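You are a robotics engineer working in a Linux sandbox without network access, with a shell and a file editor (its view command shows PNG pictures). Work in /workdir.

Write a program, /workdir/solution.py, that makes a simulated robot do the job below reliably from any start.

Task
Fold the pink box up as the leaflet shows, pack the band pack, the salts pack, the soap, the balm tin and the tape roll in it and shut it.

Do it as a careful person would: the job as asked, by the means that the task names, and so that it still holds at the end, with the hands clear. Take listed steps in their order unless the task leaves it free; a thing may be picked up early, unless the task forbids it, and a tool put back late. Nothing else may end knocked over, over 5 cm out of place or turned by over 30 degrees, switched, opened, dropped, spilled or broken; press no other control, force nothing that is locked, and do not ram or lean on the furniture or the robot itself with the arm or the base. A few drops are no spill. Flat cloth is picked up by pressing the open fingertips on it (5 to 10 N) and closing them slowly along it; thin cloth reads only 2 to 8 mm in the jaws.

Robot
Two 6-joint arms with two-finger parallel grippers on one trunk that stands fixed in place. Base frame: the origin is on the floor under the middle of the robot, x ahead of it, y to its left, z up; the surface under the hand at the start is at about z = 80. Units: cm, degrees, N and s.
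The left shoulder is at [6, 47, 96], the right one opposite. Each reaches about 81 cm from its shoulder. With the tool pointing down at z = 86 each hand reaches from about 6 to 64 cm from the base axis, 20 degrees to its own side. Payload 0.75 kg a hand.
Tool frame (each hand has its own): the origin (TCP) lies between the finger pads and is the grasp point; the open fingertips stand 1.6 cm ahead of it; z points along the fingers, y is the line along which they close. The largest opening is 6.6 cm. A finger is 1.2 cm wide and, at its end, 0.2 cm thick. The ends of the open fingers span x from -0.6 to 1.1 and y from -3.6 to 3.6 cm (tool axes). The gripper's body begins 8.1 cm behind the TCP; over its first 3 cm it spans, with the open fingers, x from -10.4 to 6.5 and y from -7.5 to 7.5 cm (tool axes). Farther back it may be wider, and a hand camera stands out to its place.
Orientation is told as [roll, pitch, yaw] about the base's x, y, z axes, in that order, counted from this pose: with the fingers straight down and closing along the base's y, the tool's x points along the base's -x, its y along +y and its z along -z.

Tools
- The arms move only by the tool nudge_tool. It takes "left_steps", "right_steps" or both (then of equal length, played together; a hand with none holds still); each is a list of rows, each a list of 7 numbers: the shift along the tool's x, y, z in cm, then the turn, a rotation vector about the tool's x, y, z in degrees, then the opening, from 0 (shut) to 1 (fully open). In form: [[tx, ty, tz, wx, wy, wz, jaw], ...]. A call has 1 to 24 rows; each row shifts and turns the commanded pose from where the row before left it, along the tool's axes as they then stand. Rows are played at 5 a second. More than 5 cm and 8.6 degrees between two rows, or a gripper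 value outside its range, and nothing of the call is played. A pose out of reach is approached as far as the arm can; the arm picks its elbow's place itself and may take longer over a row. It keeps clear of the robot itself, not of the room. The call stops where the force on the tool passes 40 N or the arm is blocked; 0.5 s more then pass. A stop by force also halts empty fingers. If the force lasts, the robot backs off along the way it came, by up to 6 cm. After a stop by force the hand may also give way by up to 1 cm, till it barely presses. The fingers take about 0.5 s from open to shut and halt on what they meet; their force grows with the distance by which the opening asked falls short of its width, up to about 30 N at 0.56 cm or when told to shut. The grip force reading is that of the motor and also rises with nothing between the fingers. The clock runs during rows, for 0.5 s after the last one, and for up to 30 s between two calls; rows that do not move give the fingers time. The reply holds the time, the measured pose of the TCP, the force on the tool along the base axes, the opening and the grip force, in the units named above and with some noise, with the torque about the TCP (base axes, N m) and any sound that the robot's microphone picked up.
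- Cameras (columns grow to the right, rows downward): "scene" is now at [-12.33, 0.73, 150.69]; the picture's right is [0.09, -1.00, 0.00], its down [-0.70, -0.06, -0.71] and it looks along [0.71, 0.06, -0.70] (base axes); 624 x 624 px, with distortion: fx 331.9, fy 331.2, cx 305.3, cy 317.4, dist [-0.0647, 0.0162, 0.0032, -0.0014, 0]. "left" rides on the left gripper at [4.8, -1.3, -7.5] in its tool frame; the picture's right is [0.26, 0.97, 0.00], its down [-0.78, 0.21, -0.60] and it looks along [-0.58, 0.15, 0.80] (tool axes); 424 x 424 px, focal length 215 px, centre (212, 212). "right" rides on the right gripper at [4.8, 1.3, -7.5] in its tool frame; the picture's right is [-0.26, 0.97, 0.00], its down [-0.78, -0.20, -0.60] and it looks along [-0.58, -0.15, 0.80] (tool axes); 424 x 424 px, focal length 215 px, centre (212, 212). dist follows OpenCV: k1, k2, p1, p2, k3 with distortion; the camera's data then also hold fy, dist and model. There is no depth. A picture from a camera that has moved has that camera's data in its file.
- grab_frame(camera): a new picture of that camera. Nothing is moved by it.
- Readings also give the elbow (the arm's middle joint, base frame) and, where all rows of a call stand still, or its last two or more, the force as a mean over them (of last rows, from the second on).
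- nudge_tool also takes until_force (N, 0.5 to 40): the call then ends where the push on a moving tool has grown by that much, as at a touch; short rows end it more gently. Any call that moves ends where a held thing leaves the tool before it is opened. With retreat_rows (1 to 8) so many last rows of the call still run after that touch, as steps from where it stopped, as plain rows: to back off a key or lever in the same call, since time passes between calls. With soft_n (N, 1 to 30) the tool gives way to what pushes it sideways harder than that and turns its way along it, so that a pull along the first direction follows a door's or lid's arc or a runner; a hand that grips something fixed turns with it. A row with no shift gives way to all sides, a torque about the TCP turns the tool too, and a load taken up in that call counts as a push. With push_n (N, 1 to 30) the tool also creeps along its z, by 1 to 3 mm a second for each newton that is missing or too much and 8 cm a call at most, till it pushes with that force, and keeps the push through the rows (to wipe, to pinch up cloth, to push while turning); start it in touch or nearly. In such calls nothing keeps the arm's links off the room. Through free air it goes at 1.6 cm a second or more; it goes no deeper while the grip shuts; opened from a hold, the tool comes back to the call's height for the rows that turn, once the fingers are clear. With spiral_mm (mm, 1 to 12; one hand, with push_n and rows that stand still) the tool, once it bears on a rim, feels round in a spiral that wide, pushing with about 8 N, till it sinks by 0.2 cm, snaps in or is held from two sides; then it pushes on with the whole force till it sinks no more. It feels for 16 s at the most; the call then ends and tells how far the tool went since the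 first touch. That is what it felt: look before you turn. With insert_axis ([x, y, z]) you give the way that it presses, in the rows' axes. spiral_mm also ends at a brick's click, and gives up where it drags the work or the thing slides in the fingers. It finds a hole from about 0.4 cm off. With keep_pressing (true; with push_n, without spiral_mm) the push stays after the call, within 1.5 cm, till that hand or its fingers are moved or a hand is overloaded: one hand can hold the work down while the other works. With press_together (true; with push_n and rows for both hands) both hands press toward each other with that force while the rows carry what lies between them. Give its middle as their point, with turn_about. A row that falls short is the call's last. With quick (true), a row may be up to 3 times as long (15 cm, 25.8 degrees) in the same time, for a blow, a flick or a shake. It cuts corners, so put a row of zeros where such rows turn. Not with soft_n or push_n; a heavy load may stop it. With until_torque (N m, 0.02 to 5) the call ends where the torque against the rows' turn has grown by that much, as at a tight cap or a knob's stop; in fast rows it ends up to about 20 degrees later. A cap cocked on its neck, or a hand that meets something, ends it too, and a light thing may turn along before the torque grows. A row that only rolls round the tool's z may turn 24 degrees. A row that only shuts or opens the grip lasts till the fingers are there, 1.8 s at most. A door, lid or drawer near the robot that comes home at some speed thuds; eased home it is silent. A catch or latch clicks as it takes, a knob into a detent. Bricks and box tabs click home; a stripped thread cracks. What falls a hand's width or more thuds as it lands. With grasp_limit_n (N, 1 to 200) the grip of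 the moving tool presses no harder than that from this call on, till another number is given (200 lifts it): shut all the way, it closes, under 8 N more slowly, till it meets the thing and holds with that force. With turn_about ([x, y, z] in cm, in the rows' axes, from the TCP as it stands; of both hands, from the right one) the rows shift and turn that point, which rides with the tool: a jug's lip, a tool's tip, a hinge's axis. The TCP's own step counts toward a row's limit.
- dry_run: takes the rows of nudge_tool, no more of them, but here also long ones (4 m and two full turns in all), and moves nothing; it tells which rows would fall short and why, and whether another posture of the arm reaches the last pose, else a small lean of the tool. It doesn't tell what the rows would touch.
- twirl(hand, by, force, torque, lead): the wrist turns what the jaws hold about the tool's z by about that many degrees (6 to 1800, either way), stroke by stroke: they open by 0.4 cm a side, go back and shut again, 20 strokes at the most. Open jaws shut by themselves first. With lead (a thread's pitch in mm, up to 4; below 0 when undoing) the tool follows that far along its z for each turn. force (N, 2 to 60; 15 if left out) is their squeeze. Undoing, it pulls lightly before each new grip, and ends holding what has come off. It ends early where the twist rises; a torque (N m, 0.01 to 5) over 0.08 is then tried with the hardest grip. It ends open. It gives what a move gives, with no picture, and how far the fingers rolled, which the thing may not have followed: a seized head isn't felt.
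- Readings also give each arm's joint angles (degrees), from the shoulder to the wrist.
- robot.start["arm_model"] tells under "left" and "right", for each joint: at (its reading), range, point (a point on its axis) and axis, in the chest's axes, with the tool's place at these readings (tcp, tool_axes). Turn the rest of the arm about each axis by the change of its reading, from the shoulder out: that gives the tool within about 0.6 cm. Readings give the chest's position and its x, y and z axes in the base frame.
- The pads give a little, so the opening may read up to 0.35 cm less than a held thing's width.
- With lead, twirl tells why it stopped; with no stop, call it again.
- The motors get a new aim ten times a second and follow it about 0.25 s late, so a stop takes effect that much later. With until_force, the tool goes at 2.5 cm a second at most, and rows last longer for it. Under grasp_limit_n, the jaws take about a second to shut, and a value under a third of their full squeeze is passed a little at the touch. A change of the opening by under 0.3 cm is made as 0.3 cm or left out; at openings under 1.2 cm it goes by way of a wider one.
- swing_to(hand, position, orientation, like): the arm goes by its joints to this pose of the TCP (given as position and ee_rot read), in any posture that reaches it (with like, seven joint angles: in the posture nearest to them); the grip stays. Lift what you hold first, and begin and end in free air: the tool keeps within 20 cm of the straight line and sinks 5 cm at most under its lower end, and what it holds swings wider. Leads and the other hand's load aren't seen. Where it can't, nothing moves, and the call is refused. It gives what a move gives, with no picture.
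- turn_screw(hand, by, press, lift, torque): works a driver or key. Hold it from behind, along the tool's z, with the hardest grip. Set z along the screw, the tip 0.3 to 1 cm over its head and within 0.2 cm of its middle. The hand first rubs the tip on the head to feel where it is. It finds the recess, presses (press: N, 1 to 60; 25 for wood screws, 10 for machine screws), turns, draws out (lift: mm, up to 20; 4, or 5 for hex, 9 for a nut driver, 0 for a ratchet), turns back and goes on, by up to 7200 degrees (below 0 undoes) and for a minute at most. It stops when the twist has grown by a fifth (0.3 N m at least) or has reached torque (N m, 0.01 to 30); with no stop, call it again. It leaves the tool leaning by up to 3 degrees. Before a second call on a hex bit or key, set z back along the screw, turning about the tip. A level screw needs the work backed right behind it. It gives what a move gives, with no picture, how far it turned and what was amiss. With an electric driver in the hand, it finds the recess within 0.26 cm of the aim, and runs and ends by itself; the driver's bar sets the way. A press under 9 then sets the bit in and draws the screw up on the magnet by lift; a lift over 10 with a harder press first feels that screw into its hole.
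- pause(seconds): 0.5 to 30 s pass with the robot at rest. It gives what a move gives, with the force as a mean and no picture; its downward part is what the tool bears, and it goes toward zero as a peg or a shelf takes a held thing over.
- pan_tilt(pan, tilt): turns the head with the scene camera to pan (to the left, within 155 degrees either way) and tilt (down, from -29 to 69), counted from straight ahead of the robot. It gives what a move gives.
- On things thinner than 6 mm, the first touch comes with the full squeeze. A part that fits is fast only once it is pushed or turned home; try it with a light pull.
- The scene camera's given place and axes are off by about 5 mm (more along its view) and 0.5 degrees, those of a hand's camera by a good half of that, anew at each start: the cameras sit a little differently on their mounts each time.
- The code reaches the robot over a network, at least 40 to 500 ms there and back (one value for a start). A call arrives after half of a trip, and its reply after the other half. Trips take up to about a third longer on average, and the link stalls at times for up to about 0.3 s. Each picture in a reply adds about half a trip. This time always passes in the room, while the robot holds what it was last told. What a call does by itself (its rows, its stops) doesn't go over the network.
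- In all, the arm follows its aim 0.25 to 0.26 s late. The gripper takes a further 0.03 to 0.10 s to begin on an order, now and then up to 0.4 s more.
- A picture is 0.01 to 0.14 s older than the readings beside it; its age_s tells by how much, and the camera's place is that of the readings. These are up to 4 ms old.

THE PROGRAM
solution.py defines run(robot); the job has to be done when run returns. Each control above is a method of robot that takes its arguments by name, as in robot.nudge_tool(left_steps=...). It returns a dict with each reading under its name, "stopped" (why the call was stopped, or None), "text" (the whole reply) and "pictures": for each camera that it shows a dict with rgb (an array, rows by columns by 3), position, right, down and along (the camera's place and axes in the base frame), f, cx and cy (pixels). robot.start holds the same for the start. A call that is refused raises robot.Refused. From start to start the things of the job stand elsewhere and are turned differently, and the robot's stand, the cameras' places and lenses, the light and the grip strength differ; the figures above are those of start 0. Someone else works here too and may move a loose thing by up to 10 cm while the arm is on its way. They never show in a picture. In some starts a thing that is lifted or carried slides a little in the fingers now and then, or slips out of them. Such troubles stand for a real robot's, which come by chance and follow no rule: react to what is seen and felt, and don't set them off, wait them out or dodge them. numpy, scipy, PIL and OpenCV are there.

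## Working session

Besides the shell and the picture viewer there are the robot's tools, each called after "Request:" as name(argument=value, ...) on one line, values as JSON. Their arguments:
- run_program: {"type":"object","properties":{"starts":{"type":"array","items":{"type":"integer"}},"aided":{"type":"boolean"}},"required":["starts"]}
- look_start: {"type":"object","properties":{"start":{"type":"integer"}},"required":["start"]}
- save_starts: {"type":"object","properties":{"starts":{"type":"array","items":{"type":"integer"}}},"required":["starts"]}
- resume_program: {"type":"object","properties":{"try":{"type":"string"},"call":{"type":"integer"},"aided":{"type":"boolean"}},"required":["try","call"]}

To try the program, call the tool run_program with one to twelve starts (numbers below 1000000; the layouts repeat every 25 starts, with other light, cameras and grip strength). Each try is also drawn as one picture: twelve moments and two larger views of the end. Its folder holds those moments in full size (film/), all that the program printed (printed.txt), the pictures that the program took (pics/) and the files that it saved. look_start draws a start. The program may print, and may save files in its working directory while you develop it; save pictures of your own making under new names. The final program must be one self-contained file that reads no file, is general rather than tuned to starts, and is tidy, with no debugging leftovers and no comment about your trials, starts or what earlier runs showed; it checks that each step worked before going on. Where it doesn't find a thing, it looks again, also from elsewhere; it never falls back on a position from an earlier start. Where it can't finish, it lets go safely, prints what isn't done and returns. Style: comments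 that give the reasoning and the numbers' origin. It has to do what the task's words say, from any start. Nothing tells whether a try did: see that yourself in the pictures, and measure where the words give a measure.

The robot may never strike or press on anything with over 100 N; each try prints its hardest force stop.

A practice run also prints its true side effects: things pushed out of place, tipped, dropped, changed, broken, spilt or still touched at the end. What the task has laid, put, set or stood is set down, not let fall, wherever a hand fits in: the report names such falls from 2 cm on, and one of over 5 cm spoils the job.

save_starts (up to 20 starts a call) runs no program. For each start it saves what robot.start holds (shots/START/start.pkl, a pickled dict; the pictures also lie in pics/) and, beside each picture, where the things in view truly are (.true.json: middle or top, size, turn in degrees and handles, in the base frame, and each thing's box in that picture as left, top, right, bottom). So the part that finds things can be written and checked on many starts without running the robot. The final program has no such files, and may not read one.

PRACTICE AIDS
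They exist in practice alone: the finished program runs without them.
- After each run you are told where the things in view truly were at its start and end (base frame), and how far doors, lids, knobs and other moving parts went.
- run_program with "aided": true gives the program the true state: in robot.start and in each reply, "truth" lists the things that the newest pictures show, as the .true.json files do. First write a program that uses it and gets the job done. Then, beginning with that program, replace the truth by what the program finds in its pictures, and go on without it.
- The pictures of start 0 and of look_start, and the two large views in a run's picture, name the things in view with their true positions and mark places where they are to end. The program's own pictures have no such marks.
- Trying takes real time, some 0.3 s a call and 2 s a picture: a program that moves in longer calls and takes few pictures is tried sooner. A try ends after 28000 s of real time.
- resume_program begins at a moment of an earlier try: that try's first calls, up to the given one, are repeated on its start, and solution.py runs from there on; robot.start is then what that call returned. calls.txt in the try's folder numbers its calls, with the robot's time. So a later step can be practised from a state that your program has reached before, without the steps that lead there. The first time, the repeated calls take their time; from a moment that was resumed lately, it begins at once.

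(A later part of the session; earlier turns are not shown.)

```bash
cd /workdir && cat src/50_job.py
```

```text
# ---------------------------------------------------------------- the job

PRESS = 12.0        # N on the fingertip that holds the card down
CLEAR = TABLE + 9   # fingertips this high pass over every wall but the upright lid
GENTLE = 8.0        # N on the goods: their cartons are light
CARRY = 6.5         # cm that a carried thing is lifted: the walls are 5 cm high
PARKED = Pose([30, -35, 105], DOWN, OPEN)
# The creases as the rolled front wall holds them.
LOCKED = {"side-": 90, "side+": 90, "front ear-": 90, "front ear+": 90, "front": 90, "top": 85, "inner": 95}


class Job:
    def __init__(self, robot):
        self.robot = robot
        self.left, self.right = Arm(robot, "left"), Arm(robot, "right")
        self.box, self.head, self.handover, self.locked = None, None, None, False

    # ------------------------------------------------------------ looking

    def view(self, arm=None):
        name = arm.name if arm else "scene"
        view = View(self.robot.grab_frame(camera=name)["pictures"][name], arm)
        # How far the camera may be off, in degrees and cm; a first sight of the box narrows it.
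        off = (1.5 if arm.sighted else 4.0, 0.3) if arm else (0.05, 0.05) if self.head else (0.4, 0.5)
        view.spread = np.repeat([math.radians(off[0]), off[1]], 3)
        if self.head and not arm:
            view.given = view.p, view.R = self.head
            view.pivot = view.p
        return view

    def look(self, arm, hinges=None):
        """Measure the box, and with it where the hand truly is. hinges is as for survey."""
        hinges = hinges or {}
        for attempt in range(4):
            # One picture hardly tells a shift of the hand from a turn, so the shift must not build up.
            arm.offset = 0.8 * arm.offset
            scene, close = self.view(), self.view(arm)
            box = survey(scene, close, self.box, hinges)
            lenient = 0.06 * attempt
            good = scene.found > (0.68 - lenient) * scene.shown and close.found > max(14, (0.52 - lenient) * close.shown)
            self.looked(arm, scene, close, box, hinges, good)
            if good:
                self.box, self.head, arm.sighted = box, (scene.p, scene.R), True
                arm.twist, arm.offset = rot(close.correction()[0]) @ arm.twist, close.pivot - arm.read_p
            arm.goal = arm.pose().but(gap=arm.goal.gap)
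            if good:
                return
            arm.move(arm.goal.but(3 * Z), rest=3)       # more of the box shows from higher up
        raise Trouble("the box does not look as it should")

    def find_box(self):
        for arm in (self.left, self.right):
            arm.mount = find_mount(View(self.robot.start["pictures"][arm.name], arm))
        self.right.travel(PARKED, 100)
        self.box = find_blank(self.view(), Box(45, 25, 0), range(-180, 180, 3))
        self.look(self.left)

    # ------------------------------------------------------------ folding

    def across(self, name, side=1, lean=0.0, beyond=0.0):
        """The section through the middle of a crease, or of a line so far beyond it."""
        panel = PANELS[name]
        R, t = self.box.frames()[panel.parent]
        middle = panel.pivot + beyond * panel.out
        if name.startswith("wing"):
            middle[1] = 22.2        # the wing's edge is straight only from 18.3 to 26.1
        return Section(R @ middle + t, R @ panel.out, side, lean)

    def grasp_for(self, name, tilts):
        """Side and lean with which the arm gets through the tilts at its ease."""
        def merit(grasp):
            section = self.across(name, *grasp)
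            ease = self.left.ease([section.pinning(1.5, t, 6.0, 0) for t in tilts])
            return min(ease, 8) - abs(grasp[1]) / 5 + ease / 100
        return max(((side, lean) for side in (1, -1) for lean in (0, 14, -14, 24, -24)), key=merit)

    def at_stake(self, name):
        """The creases that work on this one may bend, with the angles that they may be at."""
        angle, sides = self.box.angle, ("side-", "side+")
        hinges = {name: (-45, 112) if "ear" in name else (max(0.0, angle[name] - 35), 112)}
        if name in sides and angle[name] > 25 > angle["front ear" + name[-1]]:
            # A side that is bent right over presses its ears backward.
            hinges.update({ear + name[-1]: (-45, 0) for ear in ("front ear", "back ear")})
        elif "ear" in name and not self.locked:
            hinges = {"side" + name[-1]: (50, 100), **hinges}
        elif name == "front":
            # The wall pushes on the ears, and they on the sides.
            hinges = {**dict.fromkeys(sides, (55, 100)), **hinges}
        return hinges

    def check_still_at(self, station):
        if np.linalg.norm(self.box.p - station.p) > 3.5 or abs(self.box.yaw - station.yaw) > 12:
            raise Trouble("the box has crept away")

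    def stroke(self, section, length, start, end, inset, hold, knack):
        """One pinch of a panel between its edge and the card inside its crease.

        knack holds what the strokes before it have taught: the dip of the hand on a flat
        panel (degrees), and how much harder than usual to press (N).
        """
        arm = self.left
        # Pictures don't tell a few degrees from none; taking the panel for flat does no harm.
        flat = start < 13
        start, tilt = (0.0, knack["dip"]) if flat else (start, 1.0)
        # Joint friction adds to the push as the arm stretches, and takes from it as it draws in.
        drawing = section.out @ unit((section.origin - arm.chain.shoulder) * vec(1, 1, 0))
        steady = 13 + 2 * drawing + min(0.0, knack["harder"]) / 2
        firm = 19.5 + 4 * drawing + knack["harder"] if flat else steady + 2
        inset = min(inset, OPEN - 0.55 - length * cos(start) - CARD / 2 * sin(start), 1.5 if flat else OPEN)
        steps = stroke_path(length, inset, start, end, tilt, 44 if flat else 53)
        # The outer finger comes down well outside the panel, and then moves in.
        wide = min(1.2, max(0.0, inset - 0.6)) if start > 35 else 2.0
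        arm.move(section.pose(wide - inset, 6.5, tilt, OPEN), section.pose(wide - inset, 1.6, tilt, OPEN),
                 section.pose(-inset, 1.1, tilt, OPEN))
        if start < 20:
            arm.settle(0.12, 2)
        done = arm.move(*ramp(arm.goal, section.pinning(inset, tilt, OPEN, PRESS), 3))
        # The touch tells the card's height better than the camera: 3 mm make some 15 N.
        higher = np.clip(arm.pose().tip[2] - arm.goal.tip[2], -0.4, 0.4) * Z
        section.origin += higher
        arm.goal = arm.goal.but(higher)
        spare = 0.0
        if done and not steps[0][3]:
            # The jaws close till the outer finger has the edge, and tell where it lies.
            before, pinned = arm.pose(), arm.goal.but(press=steady + 4)
            done = arm.move(pinned, pinned.but(squeeze=OPEN - steps[0][2] + 1.4), rest=4, grasp_limit_n=12)
            now = arm.pose()
            slid = (now.tip - before.tip) @ section.out + (before.gap - now.gap) / 2
            spare = now.gap - steps[0][2]
            self.trace("pinch tilt %.1f slid %.2f spare %.2f dz %.2f" % (tilt, slid, spare, section.origin[2] - TABLE))
            section.origin += section.out * ((now.tip - section.origin) @ section.out - now.gap / 2 + inset)
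            if done:
                arm.goal = section.pinning(inset, tilt, now.gap, pinned.press, 1.0)
            if flat and (slid > 1.0 or spare < -1.25):
                # The outer fingertip stuck on the bench, or it went over the card.
                knack["dip"] += 0.4 if slid > 1.0 else -0.5
                steps = []
            elif start > 20 and spare < -1.0:
                # The edge slides on the finger already, and the panel has risen.
                start = math.degrees(math.acos(cos(start) + (spare + 0.3) / length))
                steps, spare = stroke_path(length, inset, start, end, tilt, 53, True), 0.0
        if done and steps:
            # While the edge is locked on the finger the jaws keep their force; once it slides,
            # they have to close in step with the arm. A slight push inward keeps the outer
            # finger on a flat panel's edge, and eases the inner one.
            path = [section.pinning(inset + flat * np.interp(t - tilt, (0, 8), (0, 0.35 - 0.2 * drawing)), t,
                                    gap + (0 if sliding else spare), np.interp(t, (22, 40), (firm, steady)),
                                    0.1 if sliding else 0.7 if angle - t > 28 else 1.2)
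                    for angle, t, gap, sliding in steps]
            # A fresh crease is at its stiffest just before it yields, at about 15 degrees.
            rows = [pose for a, b, step in zip(path, path[1:], steps) for pose in ramp(a, b, 1 + (step[0] < 25))]
            if flat and knack["pinch"] < 11:
                done, rows = arm.move(*rows[:3], speed=6.5, grasp_limit_n=11), rows[3:]
            pinch = min(knack["pinch"], 11 if flat else 8) if start < 25 else 11
            done = done and arm.move(*rows, speed=6.5, grasp_limit_n=pinch)
            if done and hold:
                arm.wait(hold)
            self.trace("stroke %.0f>%.0f press %.0f/%.0f" % (start, steps[-1][0], firm, steady))
            # The panel is eased back to rest while the blank is still held, or it would jump.
            lost = done and arm.width < path[-1].gap - 1.0
            reached = np.argmin([np.linalg.norm(pose.tip - arm.goal.tip) for pose in path])
            back = [section.pinning(inset, t, min(OPEN, gap + 0.4), 4) for angle, t, gap, _ in steps[reached::-1]
                    if angle > spring_back(steps[reached][0]) - 7 and not lost]
            slack = arm.goal.but(press=4)
            arm.move(slack, *(ramp(slack, back[1], 3) + back[2:] if len(back) > 1 else []), speed=7)
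            if lost and flat:
                knack.update(harder=min(5.0, knack["harder"] + 1.5), pinch=knack["pinch"] + 0.5)
        knack["harder"] -= 3 * (not done and knack["harder"] > -8)
        # Jaws that open while tilted would drive the lower finger into the bench: lift first.
        lifted = arm.goal.but(0.8 * Z, gap=arm.width, press=0.0, squeeze=0.0)
        arm.move(*ramp(arm.goal.but(gap=arm.width, squeeze=0.0), lifted, 2),
                 lifted.but(1.5 * Z, gap=min(OPEN, arm.width + 1.5)), section.pose(-inset, 7.5, 0, OPEN))

    def fold(self, name, least, end, hold=3.0):
        """Fold a panel till it stays at least so far up, bending it to end for that.

        The card keeps about 0.55 of a fold, and 0.6 of one that is held for some seconds.
        """
        arm = self.left
        crease, hinges, beyond = name, [name], 0.0
        length = PANELS[name].length
        inset = length + 0.2
        if name == "inner":         # the two creases of the wall's top act as one between them
            crease, hinges, beyond, length, inset = "top", ["top", "inner"], 0.33, 5.1, 4.0
        elif name == "front":       # the bent top of the wall serves as its edge
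            length, inset = 5.1, 2.0
        grasp, station = self.grasp_for(crease, range(-3, 58, 10)), self.box
        # Close to the flap, too few edges show to aim by.
        lookout = (-8, 15) if name == "flap" else (-2, 7.5)
        # On a flat panel the outer fingertip has to hover below the card's face: the
        # card's thickness makes 2.6 degrees across the jaws.
        knack, near_misses = dict(dip=-2.2, harder=2.0, pinch=11.0), 0
        if name == "inner":
            # The crease that yields first takes the whole bend. It has to be the one next to
            # the front wall, and a hard pinch would buckle the other.
            knack["pinch"] = 6.5
        for attempt in range(16):
            if name == "flap" or attempt == 0:
                arm.travel(self.across(crease, *grasp, beyond).pose(*lookout, 0, OPEN), CLEAR)
            self.look(arm, self.at_stake(crease))
            angle = max(0.0, sum(self.box.angle[h] for h in hinges))
            # More strokes add next to nothing once two have gone the whole way.
            if angle >= least or angle >= least - 4 and near_misses >= 1:
                return
            near_misses += angle >= least - 6
            self.check_still_at(station)
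            self.stroke(self.across(crease, *grasp, beyond), length, angle, end, inset,
                        hold if angle > 22 else 0, knack)
        raise Trouble("the %s panel would not fold" % name)

    def fold_ear(self, name, least):
        """One fingertip pins the floor in the corner and the other swings the ear round it."""
        arm = self.left
        sx, sy = (1 if name[-1] == "+" else -1), (1 if name.startswith("back") else -1)

        def path():
            along, inward = self.box.R @ vec(0, -sy, 0), self.box.R @ vec(-sx, 0, 0)
            # The pinning finger also backs the side wall: were that to lean in, the ear
            # would dig into the floor. The finger widens by 2.3 cm toward the camera,
            # which faces the robot, so at the far wall it stands closer and leans.
            side = 1 if np.cross(-along, Z) @ (self.box.R @ X) < 0 else -1
            a, b, lean = (3.4, 1.2, 7.0 * sy) if sx > 0 else (3.4, 1.7, 0.0)
            swing = ((55, 6.5), (32, 6.5), (10, 6.5), (-10, 6.1), (-28, 5.3), (-44, 4.2),
                     (-56, 3.0), (-62, 1.7), (-64, 0.4))
            if self.box.angle[name] > 62:
                # To go farther, the ear has to pass the pin, and ends at the finger's back.
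                a, b, lean = 3.6, 5.8, 0.0
                swing = ((16, 6.5), (24, 5.1), (38, 3.9), (56, 3.1), (74, 2.8), (84, 2.7))
            pin = self.box.at(sx * HALF_X, sy * EAR_Y) + a * along + b * inward
            return [Section(pin, -cos(t) * along - sin(t) * inward, side, lean).pinning(0, 3, gap, 14)
                    for t, gap in swing]

        station = self.box
        for _ in range(5):
            arm.travel(path()[0].but(7 * Z, press=0), TABLE + 7)
            self.look(arm, self.at_stake(name))
            self.check_still_at(station)
            if self.box.angle[name] >= least:
                return
            poses = path()
            arm.move(poses[0].but(6 * Z, press=0), poses[0].but(0.8 * Z, press=0))
            done = arm.move(*ramp(arm.goal, poses[0], 2), *poses[1:], speed=6, rest=10, grasp_limit_n=9)
            self.trace("ear")
            if done:
                arm.move(*[p.but(press=4) for p in poses[-2:-5:-1]])
            arm.move(arm.goal.but(0.6 * Z, press=0), arm.goal.but(7 * Z, press=0))
            arm.grip(OPEN)
        raise Trouble("the %s would not fold" % name)

    def roll_front(self):
        """Raise the front wall and roll its inner wall over the ears.

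        The wall springs back, so the right hand holds it up, with the inner wall half
        over, till the left hand has come from pinning the floor and squeezes it home.
        """
        left, right = self.left, self.right

        def vee(wall, gap, up, off, press=0.0):
            """The lower fingertip is on the wall's outer face, so far up it."""
            lower = vec(0, CARD / 2) + up * heading(wall) + (CARD / 2 + off) * heading(wall - 90)
            return self.at_front(-8.5, side).pose(*(lower - gap * heading(tilt)), tilt, gap, press)

        side = -1
        for tilt in (-42, -46, -50, -54):       # a flatter hand reaches farther
            if right.ease([vee(45, OPEN, 3.8, 0), vee(90, 2, 3.8, 0)]) > 4:
                break
        pin = Pose(self.box.at(4, 4, CARD), self.box.R @ DOWN, 3.0, PRESS + 3)
        left.travel(pin.but(8 * Z, press=0), CLEAR)
        self.look(left, self.at_stake("front"))
        pin.tip = self.box.at(4, 4, CARD)
        left.move(pin.but(0.8 * Z, press=0))
        left.move(*ramp(left.goal, pin, 3))
        wall = self.box.angle["front"]
        right.travel(vee(wall, OPEN, 9.5, 2.6), TABLE + 8)
        self.look(right)
        gap = 2.8
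        right.move(vee(wall, gap, 6.5, 0.7))
        right.settle(0.2, 3)
        right.move(vee(wall, gap, 3.7, 0.5), speed=4)
        self.trace("vee tilt %d" % tilt, right)
        right.move(*[vee(a, gap, 3.7, -0.3 * (a > 85)) for a in np.linspace(wall, 90, 6)], speed=4, rest=2)
        self.trace("wall up", right)
        for up in (3.0, 2.3):
            right.move(vee(90, gap, up, -0.3, 3), speed=2, rest=2)
        self.trace("half over", right)
        self.roll_inner()

    def roll_inner(self):
        """Swing the inner wall down between the jaws, with the outer finger at the wall's top."""
        left, right = self.left, self.right

        def cage(touch, tilt, slack=0.0, press=0.0, squeeze=0.0):
            gap = (vec(CARD / 2, WALL + CARD / 2) - touch) @ heading(tilt) + slack
            return self.at_front(8.5).pose(*touch, tilt, gap, press, squeeze)

        def on_face(inner, reach):
            return front_profile(90, inner, reach)[2]

        pin, left.clicks, right.clicks = left.goal, 0, 0
        left.move(*ramp(pin, pin.but(0.8 * Z, press=0), 2), pin.but(8.5 * Z, press=0))
        wide = cage(on_face(200, 3.3), 4, 1.2)
        left.move(wide.but(3.5 * Z))
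        left.settle(0.15)
        left.move(wide, speed=6, grasp_limit_n=200)
        self.trace("straddled")
        # From 247 degrees on the tabs scrape over the floor and have to lift the wall's top.
        # That takes a push at the very edge, slanting upward, and some seconds.
        left.move(cage(on_face(214, 3.4), 6, 0.5), cage(on_face(230, 3.5), 9), cage(on_face(243, 3.6), 12),
                  cage(vec(-2.8, 0.4), 14, press=3), speed=2, rest=2)
        self.trace("240")
        right.move(right.goal.but(self.box.R @ -Y * 0.5, press=0, gap=4.0))
        right.move(right.goal.but(-8 * right.goal.R[:, 2]))
        for tilt in (14, 22, -10):
            pose = cage(vec(-0.8, 0.5), tilt, squeeze=0.7)
            left.move(pose.but(gap=max(pose.gap, 0.9)), rest=4)
            for _ in range(4):
                self.trace("squeezed %d" % tilt)
                if left.width > left.goal.gap + 0.1:
                    left.wait(2.5)
            if left.width < left.goal.gap + 0.1:
                break
        left.move(cage(vec(-0.8, 0.9), 0, squeeze=0.9), speed=3, rest=8)
        self.trace("upright")
        left.move(left.goal.but(gap=3.5, squeeze=0), rest=2)
        left.move(left.goal.but(7 * Z))
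        left.grip(OPEN)
        right.travel(PARKED, 100)
        self.box.angle.update(LOCKED)
        if not self.click_tabs():
            self.look(left, {"front": (30, 95), "inner": (0, 100)})
            raise Trouble("the front wall did not lock")
        self.box.angle.update(LOCKED)
        self.locked = True

    def at_front(self, x, side=1):
        return Section(self.box.at(x, FRONT_Y), self.box.R @ -Y, side)

    def click_tabs(self):
        """Press the double wall's top down, which drives the tabs through their slots."""
        arm = self.left
        for attempt in range(3):
            if attempt:
                # The tabs stand on the floor beside the slots: squeeze the wall's foot again.
                foot = self.at_front(6 if attempt == 2 else -6).pose(-0.8, 1.0, 0, 1.0)
                wide = foot.but(self.box.R @ Y * 0.8, gap=5.5)
                arm.travel(wide, TABLE + 8)
                arm.move(foot.but(squeeze=1.0), foot.but(-0.4 * Z, squeeze=1.0), speed=2, rest=8, grasp_limit_n=200)
                self.trace("tab")
                arm.move(foot.but(gap=4.0), rest=2)
                arm.move(arm.goal.but(7 * Z), arm.goal.but(7 * Z, gap=OPEN))

            def on_top(z, press=0.0):
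                return Pose(self.box.at(0, FRONT_Y + 0.4, WALL + CARD + z), self.box.R @ turn(Z, 90) @ DOWN, OPEN, press)

            arm.travel(on_top(4), TABLE + 8)
            self.look(arm, {"front": (30, 95)})
            if self.box.angle["front"] < 80:
                return False
            arm.move(on_top(0.7))
            arm.settle(0.15, 2)
            arm.move(*ramp(arm.goal, on_top(0, PRESS), 4), rest=10)
            self.trace("top pressed")
            arm.move(*ramp(arm.goal, on_top(0.7), 2), on_top(4))
            if self.left.clicks + self.right.clicks:
                return True
        return False

    def drag(self, x, y, yaw):
        """Slide the blank, with both fingertips pressed on its floor."""
        arm = self.left
        arm.travel(Pose(self.box.at(0, 0, 7), self.box.R @ DOWN, OPEN), TABLE + 7)
        self.look(arm)
        start = Pose(self.box.at(0, 0, CARD), self.box.R @ DOWN, OPEN, 8)
        arm.move(start.but(0.8 * Z, press=0))
        arm.move(*ramp(arm.goal, start, 2), start.but(tip=vec(x, y, TABLE + CARD), R=turn(Z, yaw) @ DOWN), speed=5)
        self.trace("dragged")
        arm.move(arm.goal.but(7 * Z, press=0))
        self.box = self.box.moved(x, y, yaw)
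        self.look(arm)

    def place(self, x, y, yaw):
        """Move the box by its near side wall."""
        arm = self.left
        goal = Box(x, y, yaw)

        def holding(box, side):
            return Section(box.at(-HALF_X, 0), box.R @ -X, side).pose(0, 2.8, 0, 0)

        side = max((1, -1), key=lambda s: arm.ease([holding(b, s) for b in (self.box, goal)]))
        arm.travel(holding(self.box, side).but(5 * Z, gap=OPEN), CLEAR)
        self.look(arm, {} if self.locked else {"side-": (50, 105)})
        start, end = holding(self.box, side), holding(goal, side)
        lean = self.box.R @ -X * 3.8 * cos(self.box.angle["side-"])
        arm.move(start.but(lean + 3.5 * Z, gap=5), start.but(lean, gap=5))
        arm.move(start, speed=4, rest=4, grasp_limit_n=14)
        # Lifted a little, the box rubs on the bench with its own weight only.
        arm.move(start.but(0.6 * Z), end.but(0.6 * Z), end, speed=6)
        arm.settle(0.2, 2)
        lean = goal.R @ -X * 3.8 * cos(self.box.angle["side-"])
        arm.move(end.but(lean, gap=5), speed=4)
        arm.move(end.but(lean + 5 * Z, gap=5), end.but(5 * Z, gap=OPEN))
        self.box.p, self.box.R = goal.p, goal.R
        self.look(arm, {} if self.locked else {"side-": (50, 105)})

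    def straighten(self, name):
        """Push a side wall upright, with the floor pinned: its crease's friction keeps it there."""
        if self.box.angle[name] > 86:
            return
        arm = self.left
        side = self.grasp_for(name, [3])[0]
        arm.travel(self.across(name, side).pose(-2.8, 8, 0, OPEN), CLEAR)
        self.look(arm, self.at_stake(name))
        section = self.across(name, side)
        arm.move(section.pose(-2.8, 1.1, 4, OPEN))
        arm.move(*ramp(arm.goal, section.pinning(2.8, 4, OPEN, 9), 2), section.pinning(2.8, 4, 2.6, 9), speed=3,
                 rest=5, grasp_limit_n=6)
        self.trace("straight")
        arm.move(section.pinning(2.8, 4, 5.0, 4), section.pose(-2.8, 1.1, 4, OPEN), section.pose(-2.8, 8, 0, OPEN))
        self.look(arm, self.at_stake(name))
```

```bash
cd /workdir && cat src/55_pack.py src/57_lid.py src/58_main.py src/60_run.py
```

```text
    # ------------------------------------------------------------ packing

    def search(self, good):
        """Look for a thing with the head, and then with each hand from above the bench."""
        self.left.travel(Pose(self.box.at(-2, 10, 16), self.box.R @ DOWN, OPEN), CLEAR)
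        if good.find(self.view()):
            return
        for arm, y in ((self.left, 6), (self.right, -14), (self.right, -28)):
            for x in (32, 44):
                arm.travel(Pose([x, y, TABLE + 16], DOWN, OPEN), TABLE + 16)
                seen = good.find(self.view(arm))
                if seen or x == 44 and arm is self.right:
                    self.right.travel(PARKED, TABLE + 16)
                if seen:
                    return
            self.left.travel(Pose(self.box.at(-2, 10, 16), self.box.R @ DOWN, OPEN), CLEAR)
        raise Trouble("the %s is nowhere to be seen" % good.name)

    def way_to_hold(self, arm, good, steepest, also=None):
        """Side and least lean with which the arm gets at a thing, and also at a place for it."""
        home = arm.chain.shoulder - good.p
        side = math.degrees(math.atan2(home[1], home[0]))
        if not good.round:
            side += wrap(good.yaw - side, 180)
        for lean in range(0, steepest + 1, 5):
            for s in (side, side + 180)[:2 if lean == 0 else 1]:
                poses = [good.held(good.p, s, lean)] + ([good.held(*also, lean)] if also else [])
                if all(arm.ease([pose.but(8 * Z), pose]) > 2 for pose in poses):
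                    return s, lean
        return None

    def pick(self, arm, good, side, lean):
        """Take a thing up, unless it is not where it was last seen."""
        pose = good.held(good.p, side, lean, OPEN)
        arm.travel(pose.but(-6.5 * pose.R[:, 2]), CLEAR)
        before, yaw = good.p, good.yaw
        if not good.find(self.view(arm), within=14):
            good.p = None
            return False
        turned = 0.0 if good.round else wrap(good.yaw - yaw, 180)
        self.trace("found %s %s %.0f m%.2f side %.0f lean %d" % (good.name, good.p, good.yaw, good.misfit, side, lean), arm)
        if np.linalg.norm((good.p - before)[:2]) > 3 or abs(turned) > 15:
            return False
        pose = good.held(good.p, side + turned, lean, min(OPEN, good.size[1] + 1.8))
        arm.move(pose.but(-3.2 * pose.R[:, 2]), speed=8)
        arm.settle(0.15, 2)
        if arm.move(pose, speed=5):
            # Far out, the arm may sink a centimetre past its aim.
            arm.settle(0.35, 3)
            self.trace("around", arm)
            arm.move(pose.but(gap=0), rest=6, grasp_limit_n=GENTLE)
            self.trace("gripped", arm)
            if self.holds(arm, good):
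                return True
        arm.grip(pose.gap)
        arm.move(arm.goal.but(-7 * pose.R[:, 2]))
        return False

    @staticmethod
    def holds(arm, good):
        return abs(arm.width - good.size[1] + 0.1) < 0.55 and arm.reply[arm.name + "_finger_force"] > 2.5

    def put(self, arm, good, p, side, lean):
        """Set down what the hand holds. It is pushed a millimetre home, so that it cannot drop."""
        pose = good.held(p, side, lean)
        if not (arm.move(pose.but(CARRY * Z), pose.but(1.2 * Z), speed=8, carrying=True) and self.holds(arm, good)):
            raise Trouble("the %s slipped out" % good.name)
        arm.settle(0.2, 1)
        arm.move(pose.but(-0.1 * Z), speed=4, rest=2)
        self.trace("down", arm)
        arm.move(arm.goal.but(gap=good.size[1] + 0.8), rest=2)
        arm.move(arm.goal.but(-3.5 * pose.R[:, 2]), arm.goal.but(-8.5 * pose.R[:, 2]))
        arm.grip(OPEN)
        good.p, good.yaw = p, side

    def is_in(self, good):
        """Whether a thing lies in the box, clear of where the wings and the flap will come."""
        if good.p is None:
            return False
        corners = (good.corners(good.size) @ turn(Z, good.yaw).T + good.p - self.box.p) @ self.box.R
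        return np.abs(corners[:, 0]).max() < 9.7 and -6.3 < corners[:, 1].min() and corners[:, 1].max() < 7.6

    def pack(self, good):
        left, right = self.left, self.right
        for _ in range(8):
            if good.p is None:
                self.search(good)
            if self.is_in(good):
                return
            slot = self.box.at(*good.slot, CARD), self.box.yaw + 180
            way = self.way_to_hold(left, good, 30, slot)
            if way:
                if self.pick(left, good, *way):
                    lean = way[1]
                    left.travel(good.held(*slot, lean).but((CARRY + 2) * Z), TABLE + CARRY + 1, 18, True)
                    self.look(left)
                    self.put(left, good, self.box.at(*good.slot, CARD), self.box.yaw + 180, lean)
                    if not good.find(self.view(left), within=4):
                        good.p = None
                    self.trace("packed %s %s" % (self.is_in(good), good.p is not None and (good.p - self.box.p) @ self.box.R))
            else:
                # The right hand brings it to the free bench between the tray and the box.
                spot = self.handover, -110.0
                way = self.way_to_hold(right, good, 35, spot)
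                if not way:
                    raise Trouble("the %s is out of reach" % good.name)
                left.travel(Pose(self.box.at(-2, 6, 16), self.box.R @ DOWN, OPEN), CLEAR)
                if self.pick(right, good, *way):
                    right.travel(good.held(*spot, way[1]).but(CARRY * Z), TABLE + CARRY, 18, True)
                    self.put(right, good, *spot, way[1])
                right.travel(PARKED, TABLE + 14)
        raise Trouble("the %s could not be packed" % good.name)

    def pack_all(self):
        self.goods = make_goods()
        self.left.travel(Pose(self.box.at(-2, 10, 16), self.box.R @ DOWN, OPEN), CLEAR)
        view = self.view()
        for good in self.goods:
            if not good.find(view):
                self.search(good)
            self.trace("seen %s %s %.0f" % (good.name, good.p, good.yaw))
        places = np.array([good.p for good in self.goods])
        if self.handover is None:
            self.handover = vec(max(36, places[:, 0].min() + 2), max(2, places[:, 1].max() + 11), TABLE)
        for good in self.goods:
            self.pack(good)

    # ------------------------------------------------------------ shutting

    def chock(self, y, z):
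        """The right hand's open fingertips, as a stop before the front wall."""
        for lean in (40, 44, 48, 52):
            # The gripper's body sinks as the hand leans.
            pose = Pose(self.box.at(LID_GRASP, FRONT_Y, 2.8 + 0.12 * (lean - 40)),
                        self.box.R @ turn(Z, 90) @ turn(Y, -lean) @ DOWN, OPEN)
            if self.right.ease([pose]) > 2:
                break
        return pose.but(self.box.R @ vec(0, y, z))

    def look_at_lid(self, hinges):
        high = LidPoses.corner(self.box.angle["back"], self.box.angle["lid"])[1] + 13
        self.left.travel(LidPoses(self.box).section.pose(12, max(15, high), 0, OPEN), CLEAR)
        self.look(self.left, hinges)
        return [self.box.angle[name] for name in ("back", "lid", "flap")]

    def raise_back(self):
        """Swing the lid up by its flap, along the arc that bends the back wall's crease.

        A fresh crease is stiff till it yields, and soft from then on. The one that yields
        first takes the whole bend, and pushing the lid over works only if that is this one.
        """
        arm, at, flap = self.left, LidPoses(self.box), self.box.angle["flap"]
        back, lid = self.box.angle["back"], self.box.angle["lid"]
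        arm.travel(at.holding(back, lid, flap, 4.0, 6.5), CLEAR)
        arm.move(at.holding(back, lid, flap, 4.0), speed=6)
        arm.move(at.holding(back, lid, flap), rest=3, grasp_limit_n=12)
        self.trace("flap held")
        arc = [(6, 6), (12, 10)] + [(b, 10) for b in range(20, 71, 10)]
        if arm.move(*[at.holding(b, l, flap) for b, l in arc if b > back], speed=5):
            arm.wait(8)
            self.trace("back up")
            arm.move(*[at.holding(b, l, flap) for b, l in ((58, 6), (48, 3), (40, 0))], speed=8)
        arm.grip(4.0)
        arm.move(arm.goal.but(-5 * arm.goal.R[:, 2]))

    def push_over(self):
        """Push the back wall up and the lid down, tuck the flap in and press the lid home."""
        arm, at = self.left, LidPoses(self.box)
        back, lid = self.box.angle["back"], self.box.angle["lid"]

        def behind(b, l, **place):
            return at.pushing(b, l, max(-70, b + l - 160), **place)

        arm.travel(behind(back, lid, inset=-5, off=2.5), TABLE + 20)
        arm.move(behind(back, lid, off=1.2), speed=8)
        # The back wall goes first: its crease is the softer, and the push has more leverage on it.
        way = [(b, l) for b, l in ((40, 13), (55, 17), (70, 22), (80, 32)) if b + l > back + lid]
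        done = arm.move(*[behind(b, l) for b, l in way + [(86, 42)]], speed=7)
        self.trace("over")
        self.right.move(self.chock(-4, 1.2))
        self.right.travel(PARKED, TABLE + 6)
        # To pass the front wall the flap must be bent in by 98 degrees. That is done while the
        # lid is steep, with both fingertips sliding toward the crease, so that the light box
        # is pushed down and not away. Beyond 100 degrees the pinch holds by friction alone.
        done = done and arm.move(*[at.tucking(*step) for step in (
            (38, self.box.angle["flap"] - 8, 3.3, 3.1), (39, 75, 3.2, 3.0), (41, 90, 3.05, 2.8),
            (44, 105, 2.9, 2.55), (48, 118, 2.75, 2.4), (58, 118, 2.75, 2.4), (68, 118, 2.75, 2.4),
            (77, 114, 2.75, 2.4))], speed=3, rest=2)
        self.trace("tucked")
        # A flap or wing that has landed on a wall keeps the hand from getting down.
        if done and arm.pose().tip[2] < arm.goal.tip[2] + 0.7:
            arm.move(at.pushing(90, 82, 12, 4.0, 2.75), at.pushing(90, 88, -8, 5.5, 2.75),
                     at.pushing(90, 90, -10, 5.5, 2.75), speed=2)
            self.trace("down")
            # Held for a while, the creases lose some of the spring that the flap has to bear.
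            arm.move(arm.goal.but(press=4), rest=3)
            arm.wait(10)
            self.trace("pressed")
        arm.move(arm.goal.but(1.5 * Z, press=0), arm.goal.but(5 * Z, press=0, gap=OPEN), speed=3)
        arm.move(arm.goal.but(14 * Z))

    def is_shut(self):
        """The rim of the open box looks much like a shut lid, but the goods give it away."""
        views = self.view(), self.view(self.left)
        if any(good.find(view, within=5) for good in self.goods for view in views):
            self.look(self.left, {"back": (20, 92), "lid": (0, 80), "flap": (0, 110)})
            return False
        self.box.angle.update(back=90, lid=90, flap=88)
        self.look(self.left, {"lid": (60, 92)})
        return self.box.angle["lid"] > 84

    def shut(self):
        right = self.right
        self.look_at_lid({"flap": (10, 100)})
        right.travel(self.chock(-5, 6.2), TABLE + 9)
        self.look(right)
        right.move(self.chock(-1.8, 0))
        right.settle(0.2, 2)
        right.move(self.chock(-0.3, 0), speed=3)
        if self.look_at_lid({})[0] < 18:
            self.raise_back()
            self.box.angle.update(back=27, lid=0)
            self.look_at_lid({"back": (0, 50)})
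        self.push_over()
        if not self.is_shut():
            raise Trouble("the lid does not stay down")


    # ------------------------------------------------------------ the whole job

    def let_go(self):
        """Open both hands where they are, and lift them clear."""
        for arm in (self.left, self.right):
            if arm.goal.tip[2] < CLEAR:
                arm.move(arm.goal.but(0.5 * Z, gap=min(OPEN, arm.width + 1.5), press=0.0, squeeze=0.0), speed=3, rest=2)
                arm.move(arm.goal.but(-7 * arm.goal.R[:, 2]), speed=6)
            arm.grip(OPEN)
        self.right.travel(PARKED, TABLE + 14)

    def bring(self, x, y):
        """Set the box square at a place, unless it is there. That also rights its near side."""
        for attempt in range(2):
            off = max(abs(self.box.p[0] - x) / 1.2, abs(self.box.p[1] - y) / 1.5, abs(self.box.yaw) / 4)
            if off > 1 or attempt == 0 and self.box.angle["side-"] < 84 and not self.locked:
                self.place(x, y, 0)

    def first_side(self, x, y):
        """The near side goes first, as it makes a handle to move the blank by."""
        tilts = range(-3, 58, 10)
        section = self.across("side-", *self.grasp_for("side-", tilts))
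        # The strokes shove the blank some 3 cm away from the robot.
        if self.left.ease([section.pinning(4.5, t, 6, 0) for t in tilts]) < 0 or self.box.p[0] < x - 3:
            self.drag(x, y, self.box.yaw)
        self.fold("side-", 86, 150, 10)

    def steps(self, x, y):
        """The job in the leaflet's order: what is to be done, where the box has to be, and how.

        Far panels are in reach only with the box at x = 39.5. Near ones have to lie on the
        bench, which is sure to reach as near as the blank did. The box is kept to the left
        while its front wall lies flat by the tray, and then comes within the right arm's reach.
        """
        far, near, left, right = 39.5, np.clip(x, 39.5, 44.5), max(22, y + 1.5), max(22, y - 9.5)
        return [
            ("fold up the near side", None, lambda: self.first_side(near, left)),
            ("fold up the far side", (far, left), lambda: self.fold("side+", 86, 150, 10)),
            ("fold in the far ears", (far, left), lambda: [self.fold_ear(e + " ear+", 62) for e in ("front", "back")]),
            ("fold in the near ears", (near, left), lambda: [self.fold_ear(e + " ear-", 62) for e in ("front", "back")]),
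            ("crease the front wall's top", (far, left), lambda: self.fold("inner", 68, 160)),
            ("fold up the front wall", (far, left), lambda: (self.fold("front", 38, 88), self.straighten("side+"))),
            ("roll the front wall over", (far, right), self.roll_front),
            ("square the far back ear", (far, right), lambda: self.fold_ear("back ear+", 86)),
            ("fold up the far wing", (far, right), lambda: self.fold("wing+", 93, 172, 8)),
            ("fold up the flap", (far, right), lambda: self.fold("flap", 58, 125, 3)),
            ("square the near back ear", (near, right), lambda: self.fold_ear("back ear-", 86)),
            ("fold up the near wing", (near, right), lambda: self.fold("wing-", 93, 172, 8)),
            ("pack the goods", (far + 0.5, right), self.pack_all),
            ("shut the lid", None, self.shut)]

    def persist(self, what, place, action):
        """Do a step, and begin it anew if it goes wrong."""
        for _ in range(5):
            try:
                if place:
                    self.bring(*place)
                action()
                return True
            except (Trouble, self.robot.Refused) as trouble:
                print("Trying to %s: %s." % (what, trouble))
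                self.let_go()
        return False


def run(robot):
    job = Job(robot)
    undone = ["fold, pack and shut the box"]
    try:
        job.find_box()
        steps = job.steps(*job.box.p[:2])
        undone = [what for what, _, _ in steps]
        for step in steps:
            if not job.persist(*step):
                break
            undone.pop(0)
    except (Trouble, robot.Refused) as trouble:
        print("Giving up: %s." % trouble)
    print("Not done: %s." % "; ".join(undone) if undone else "The box is folded, packed and shut.")
```

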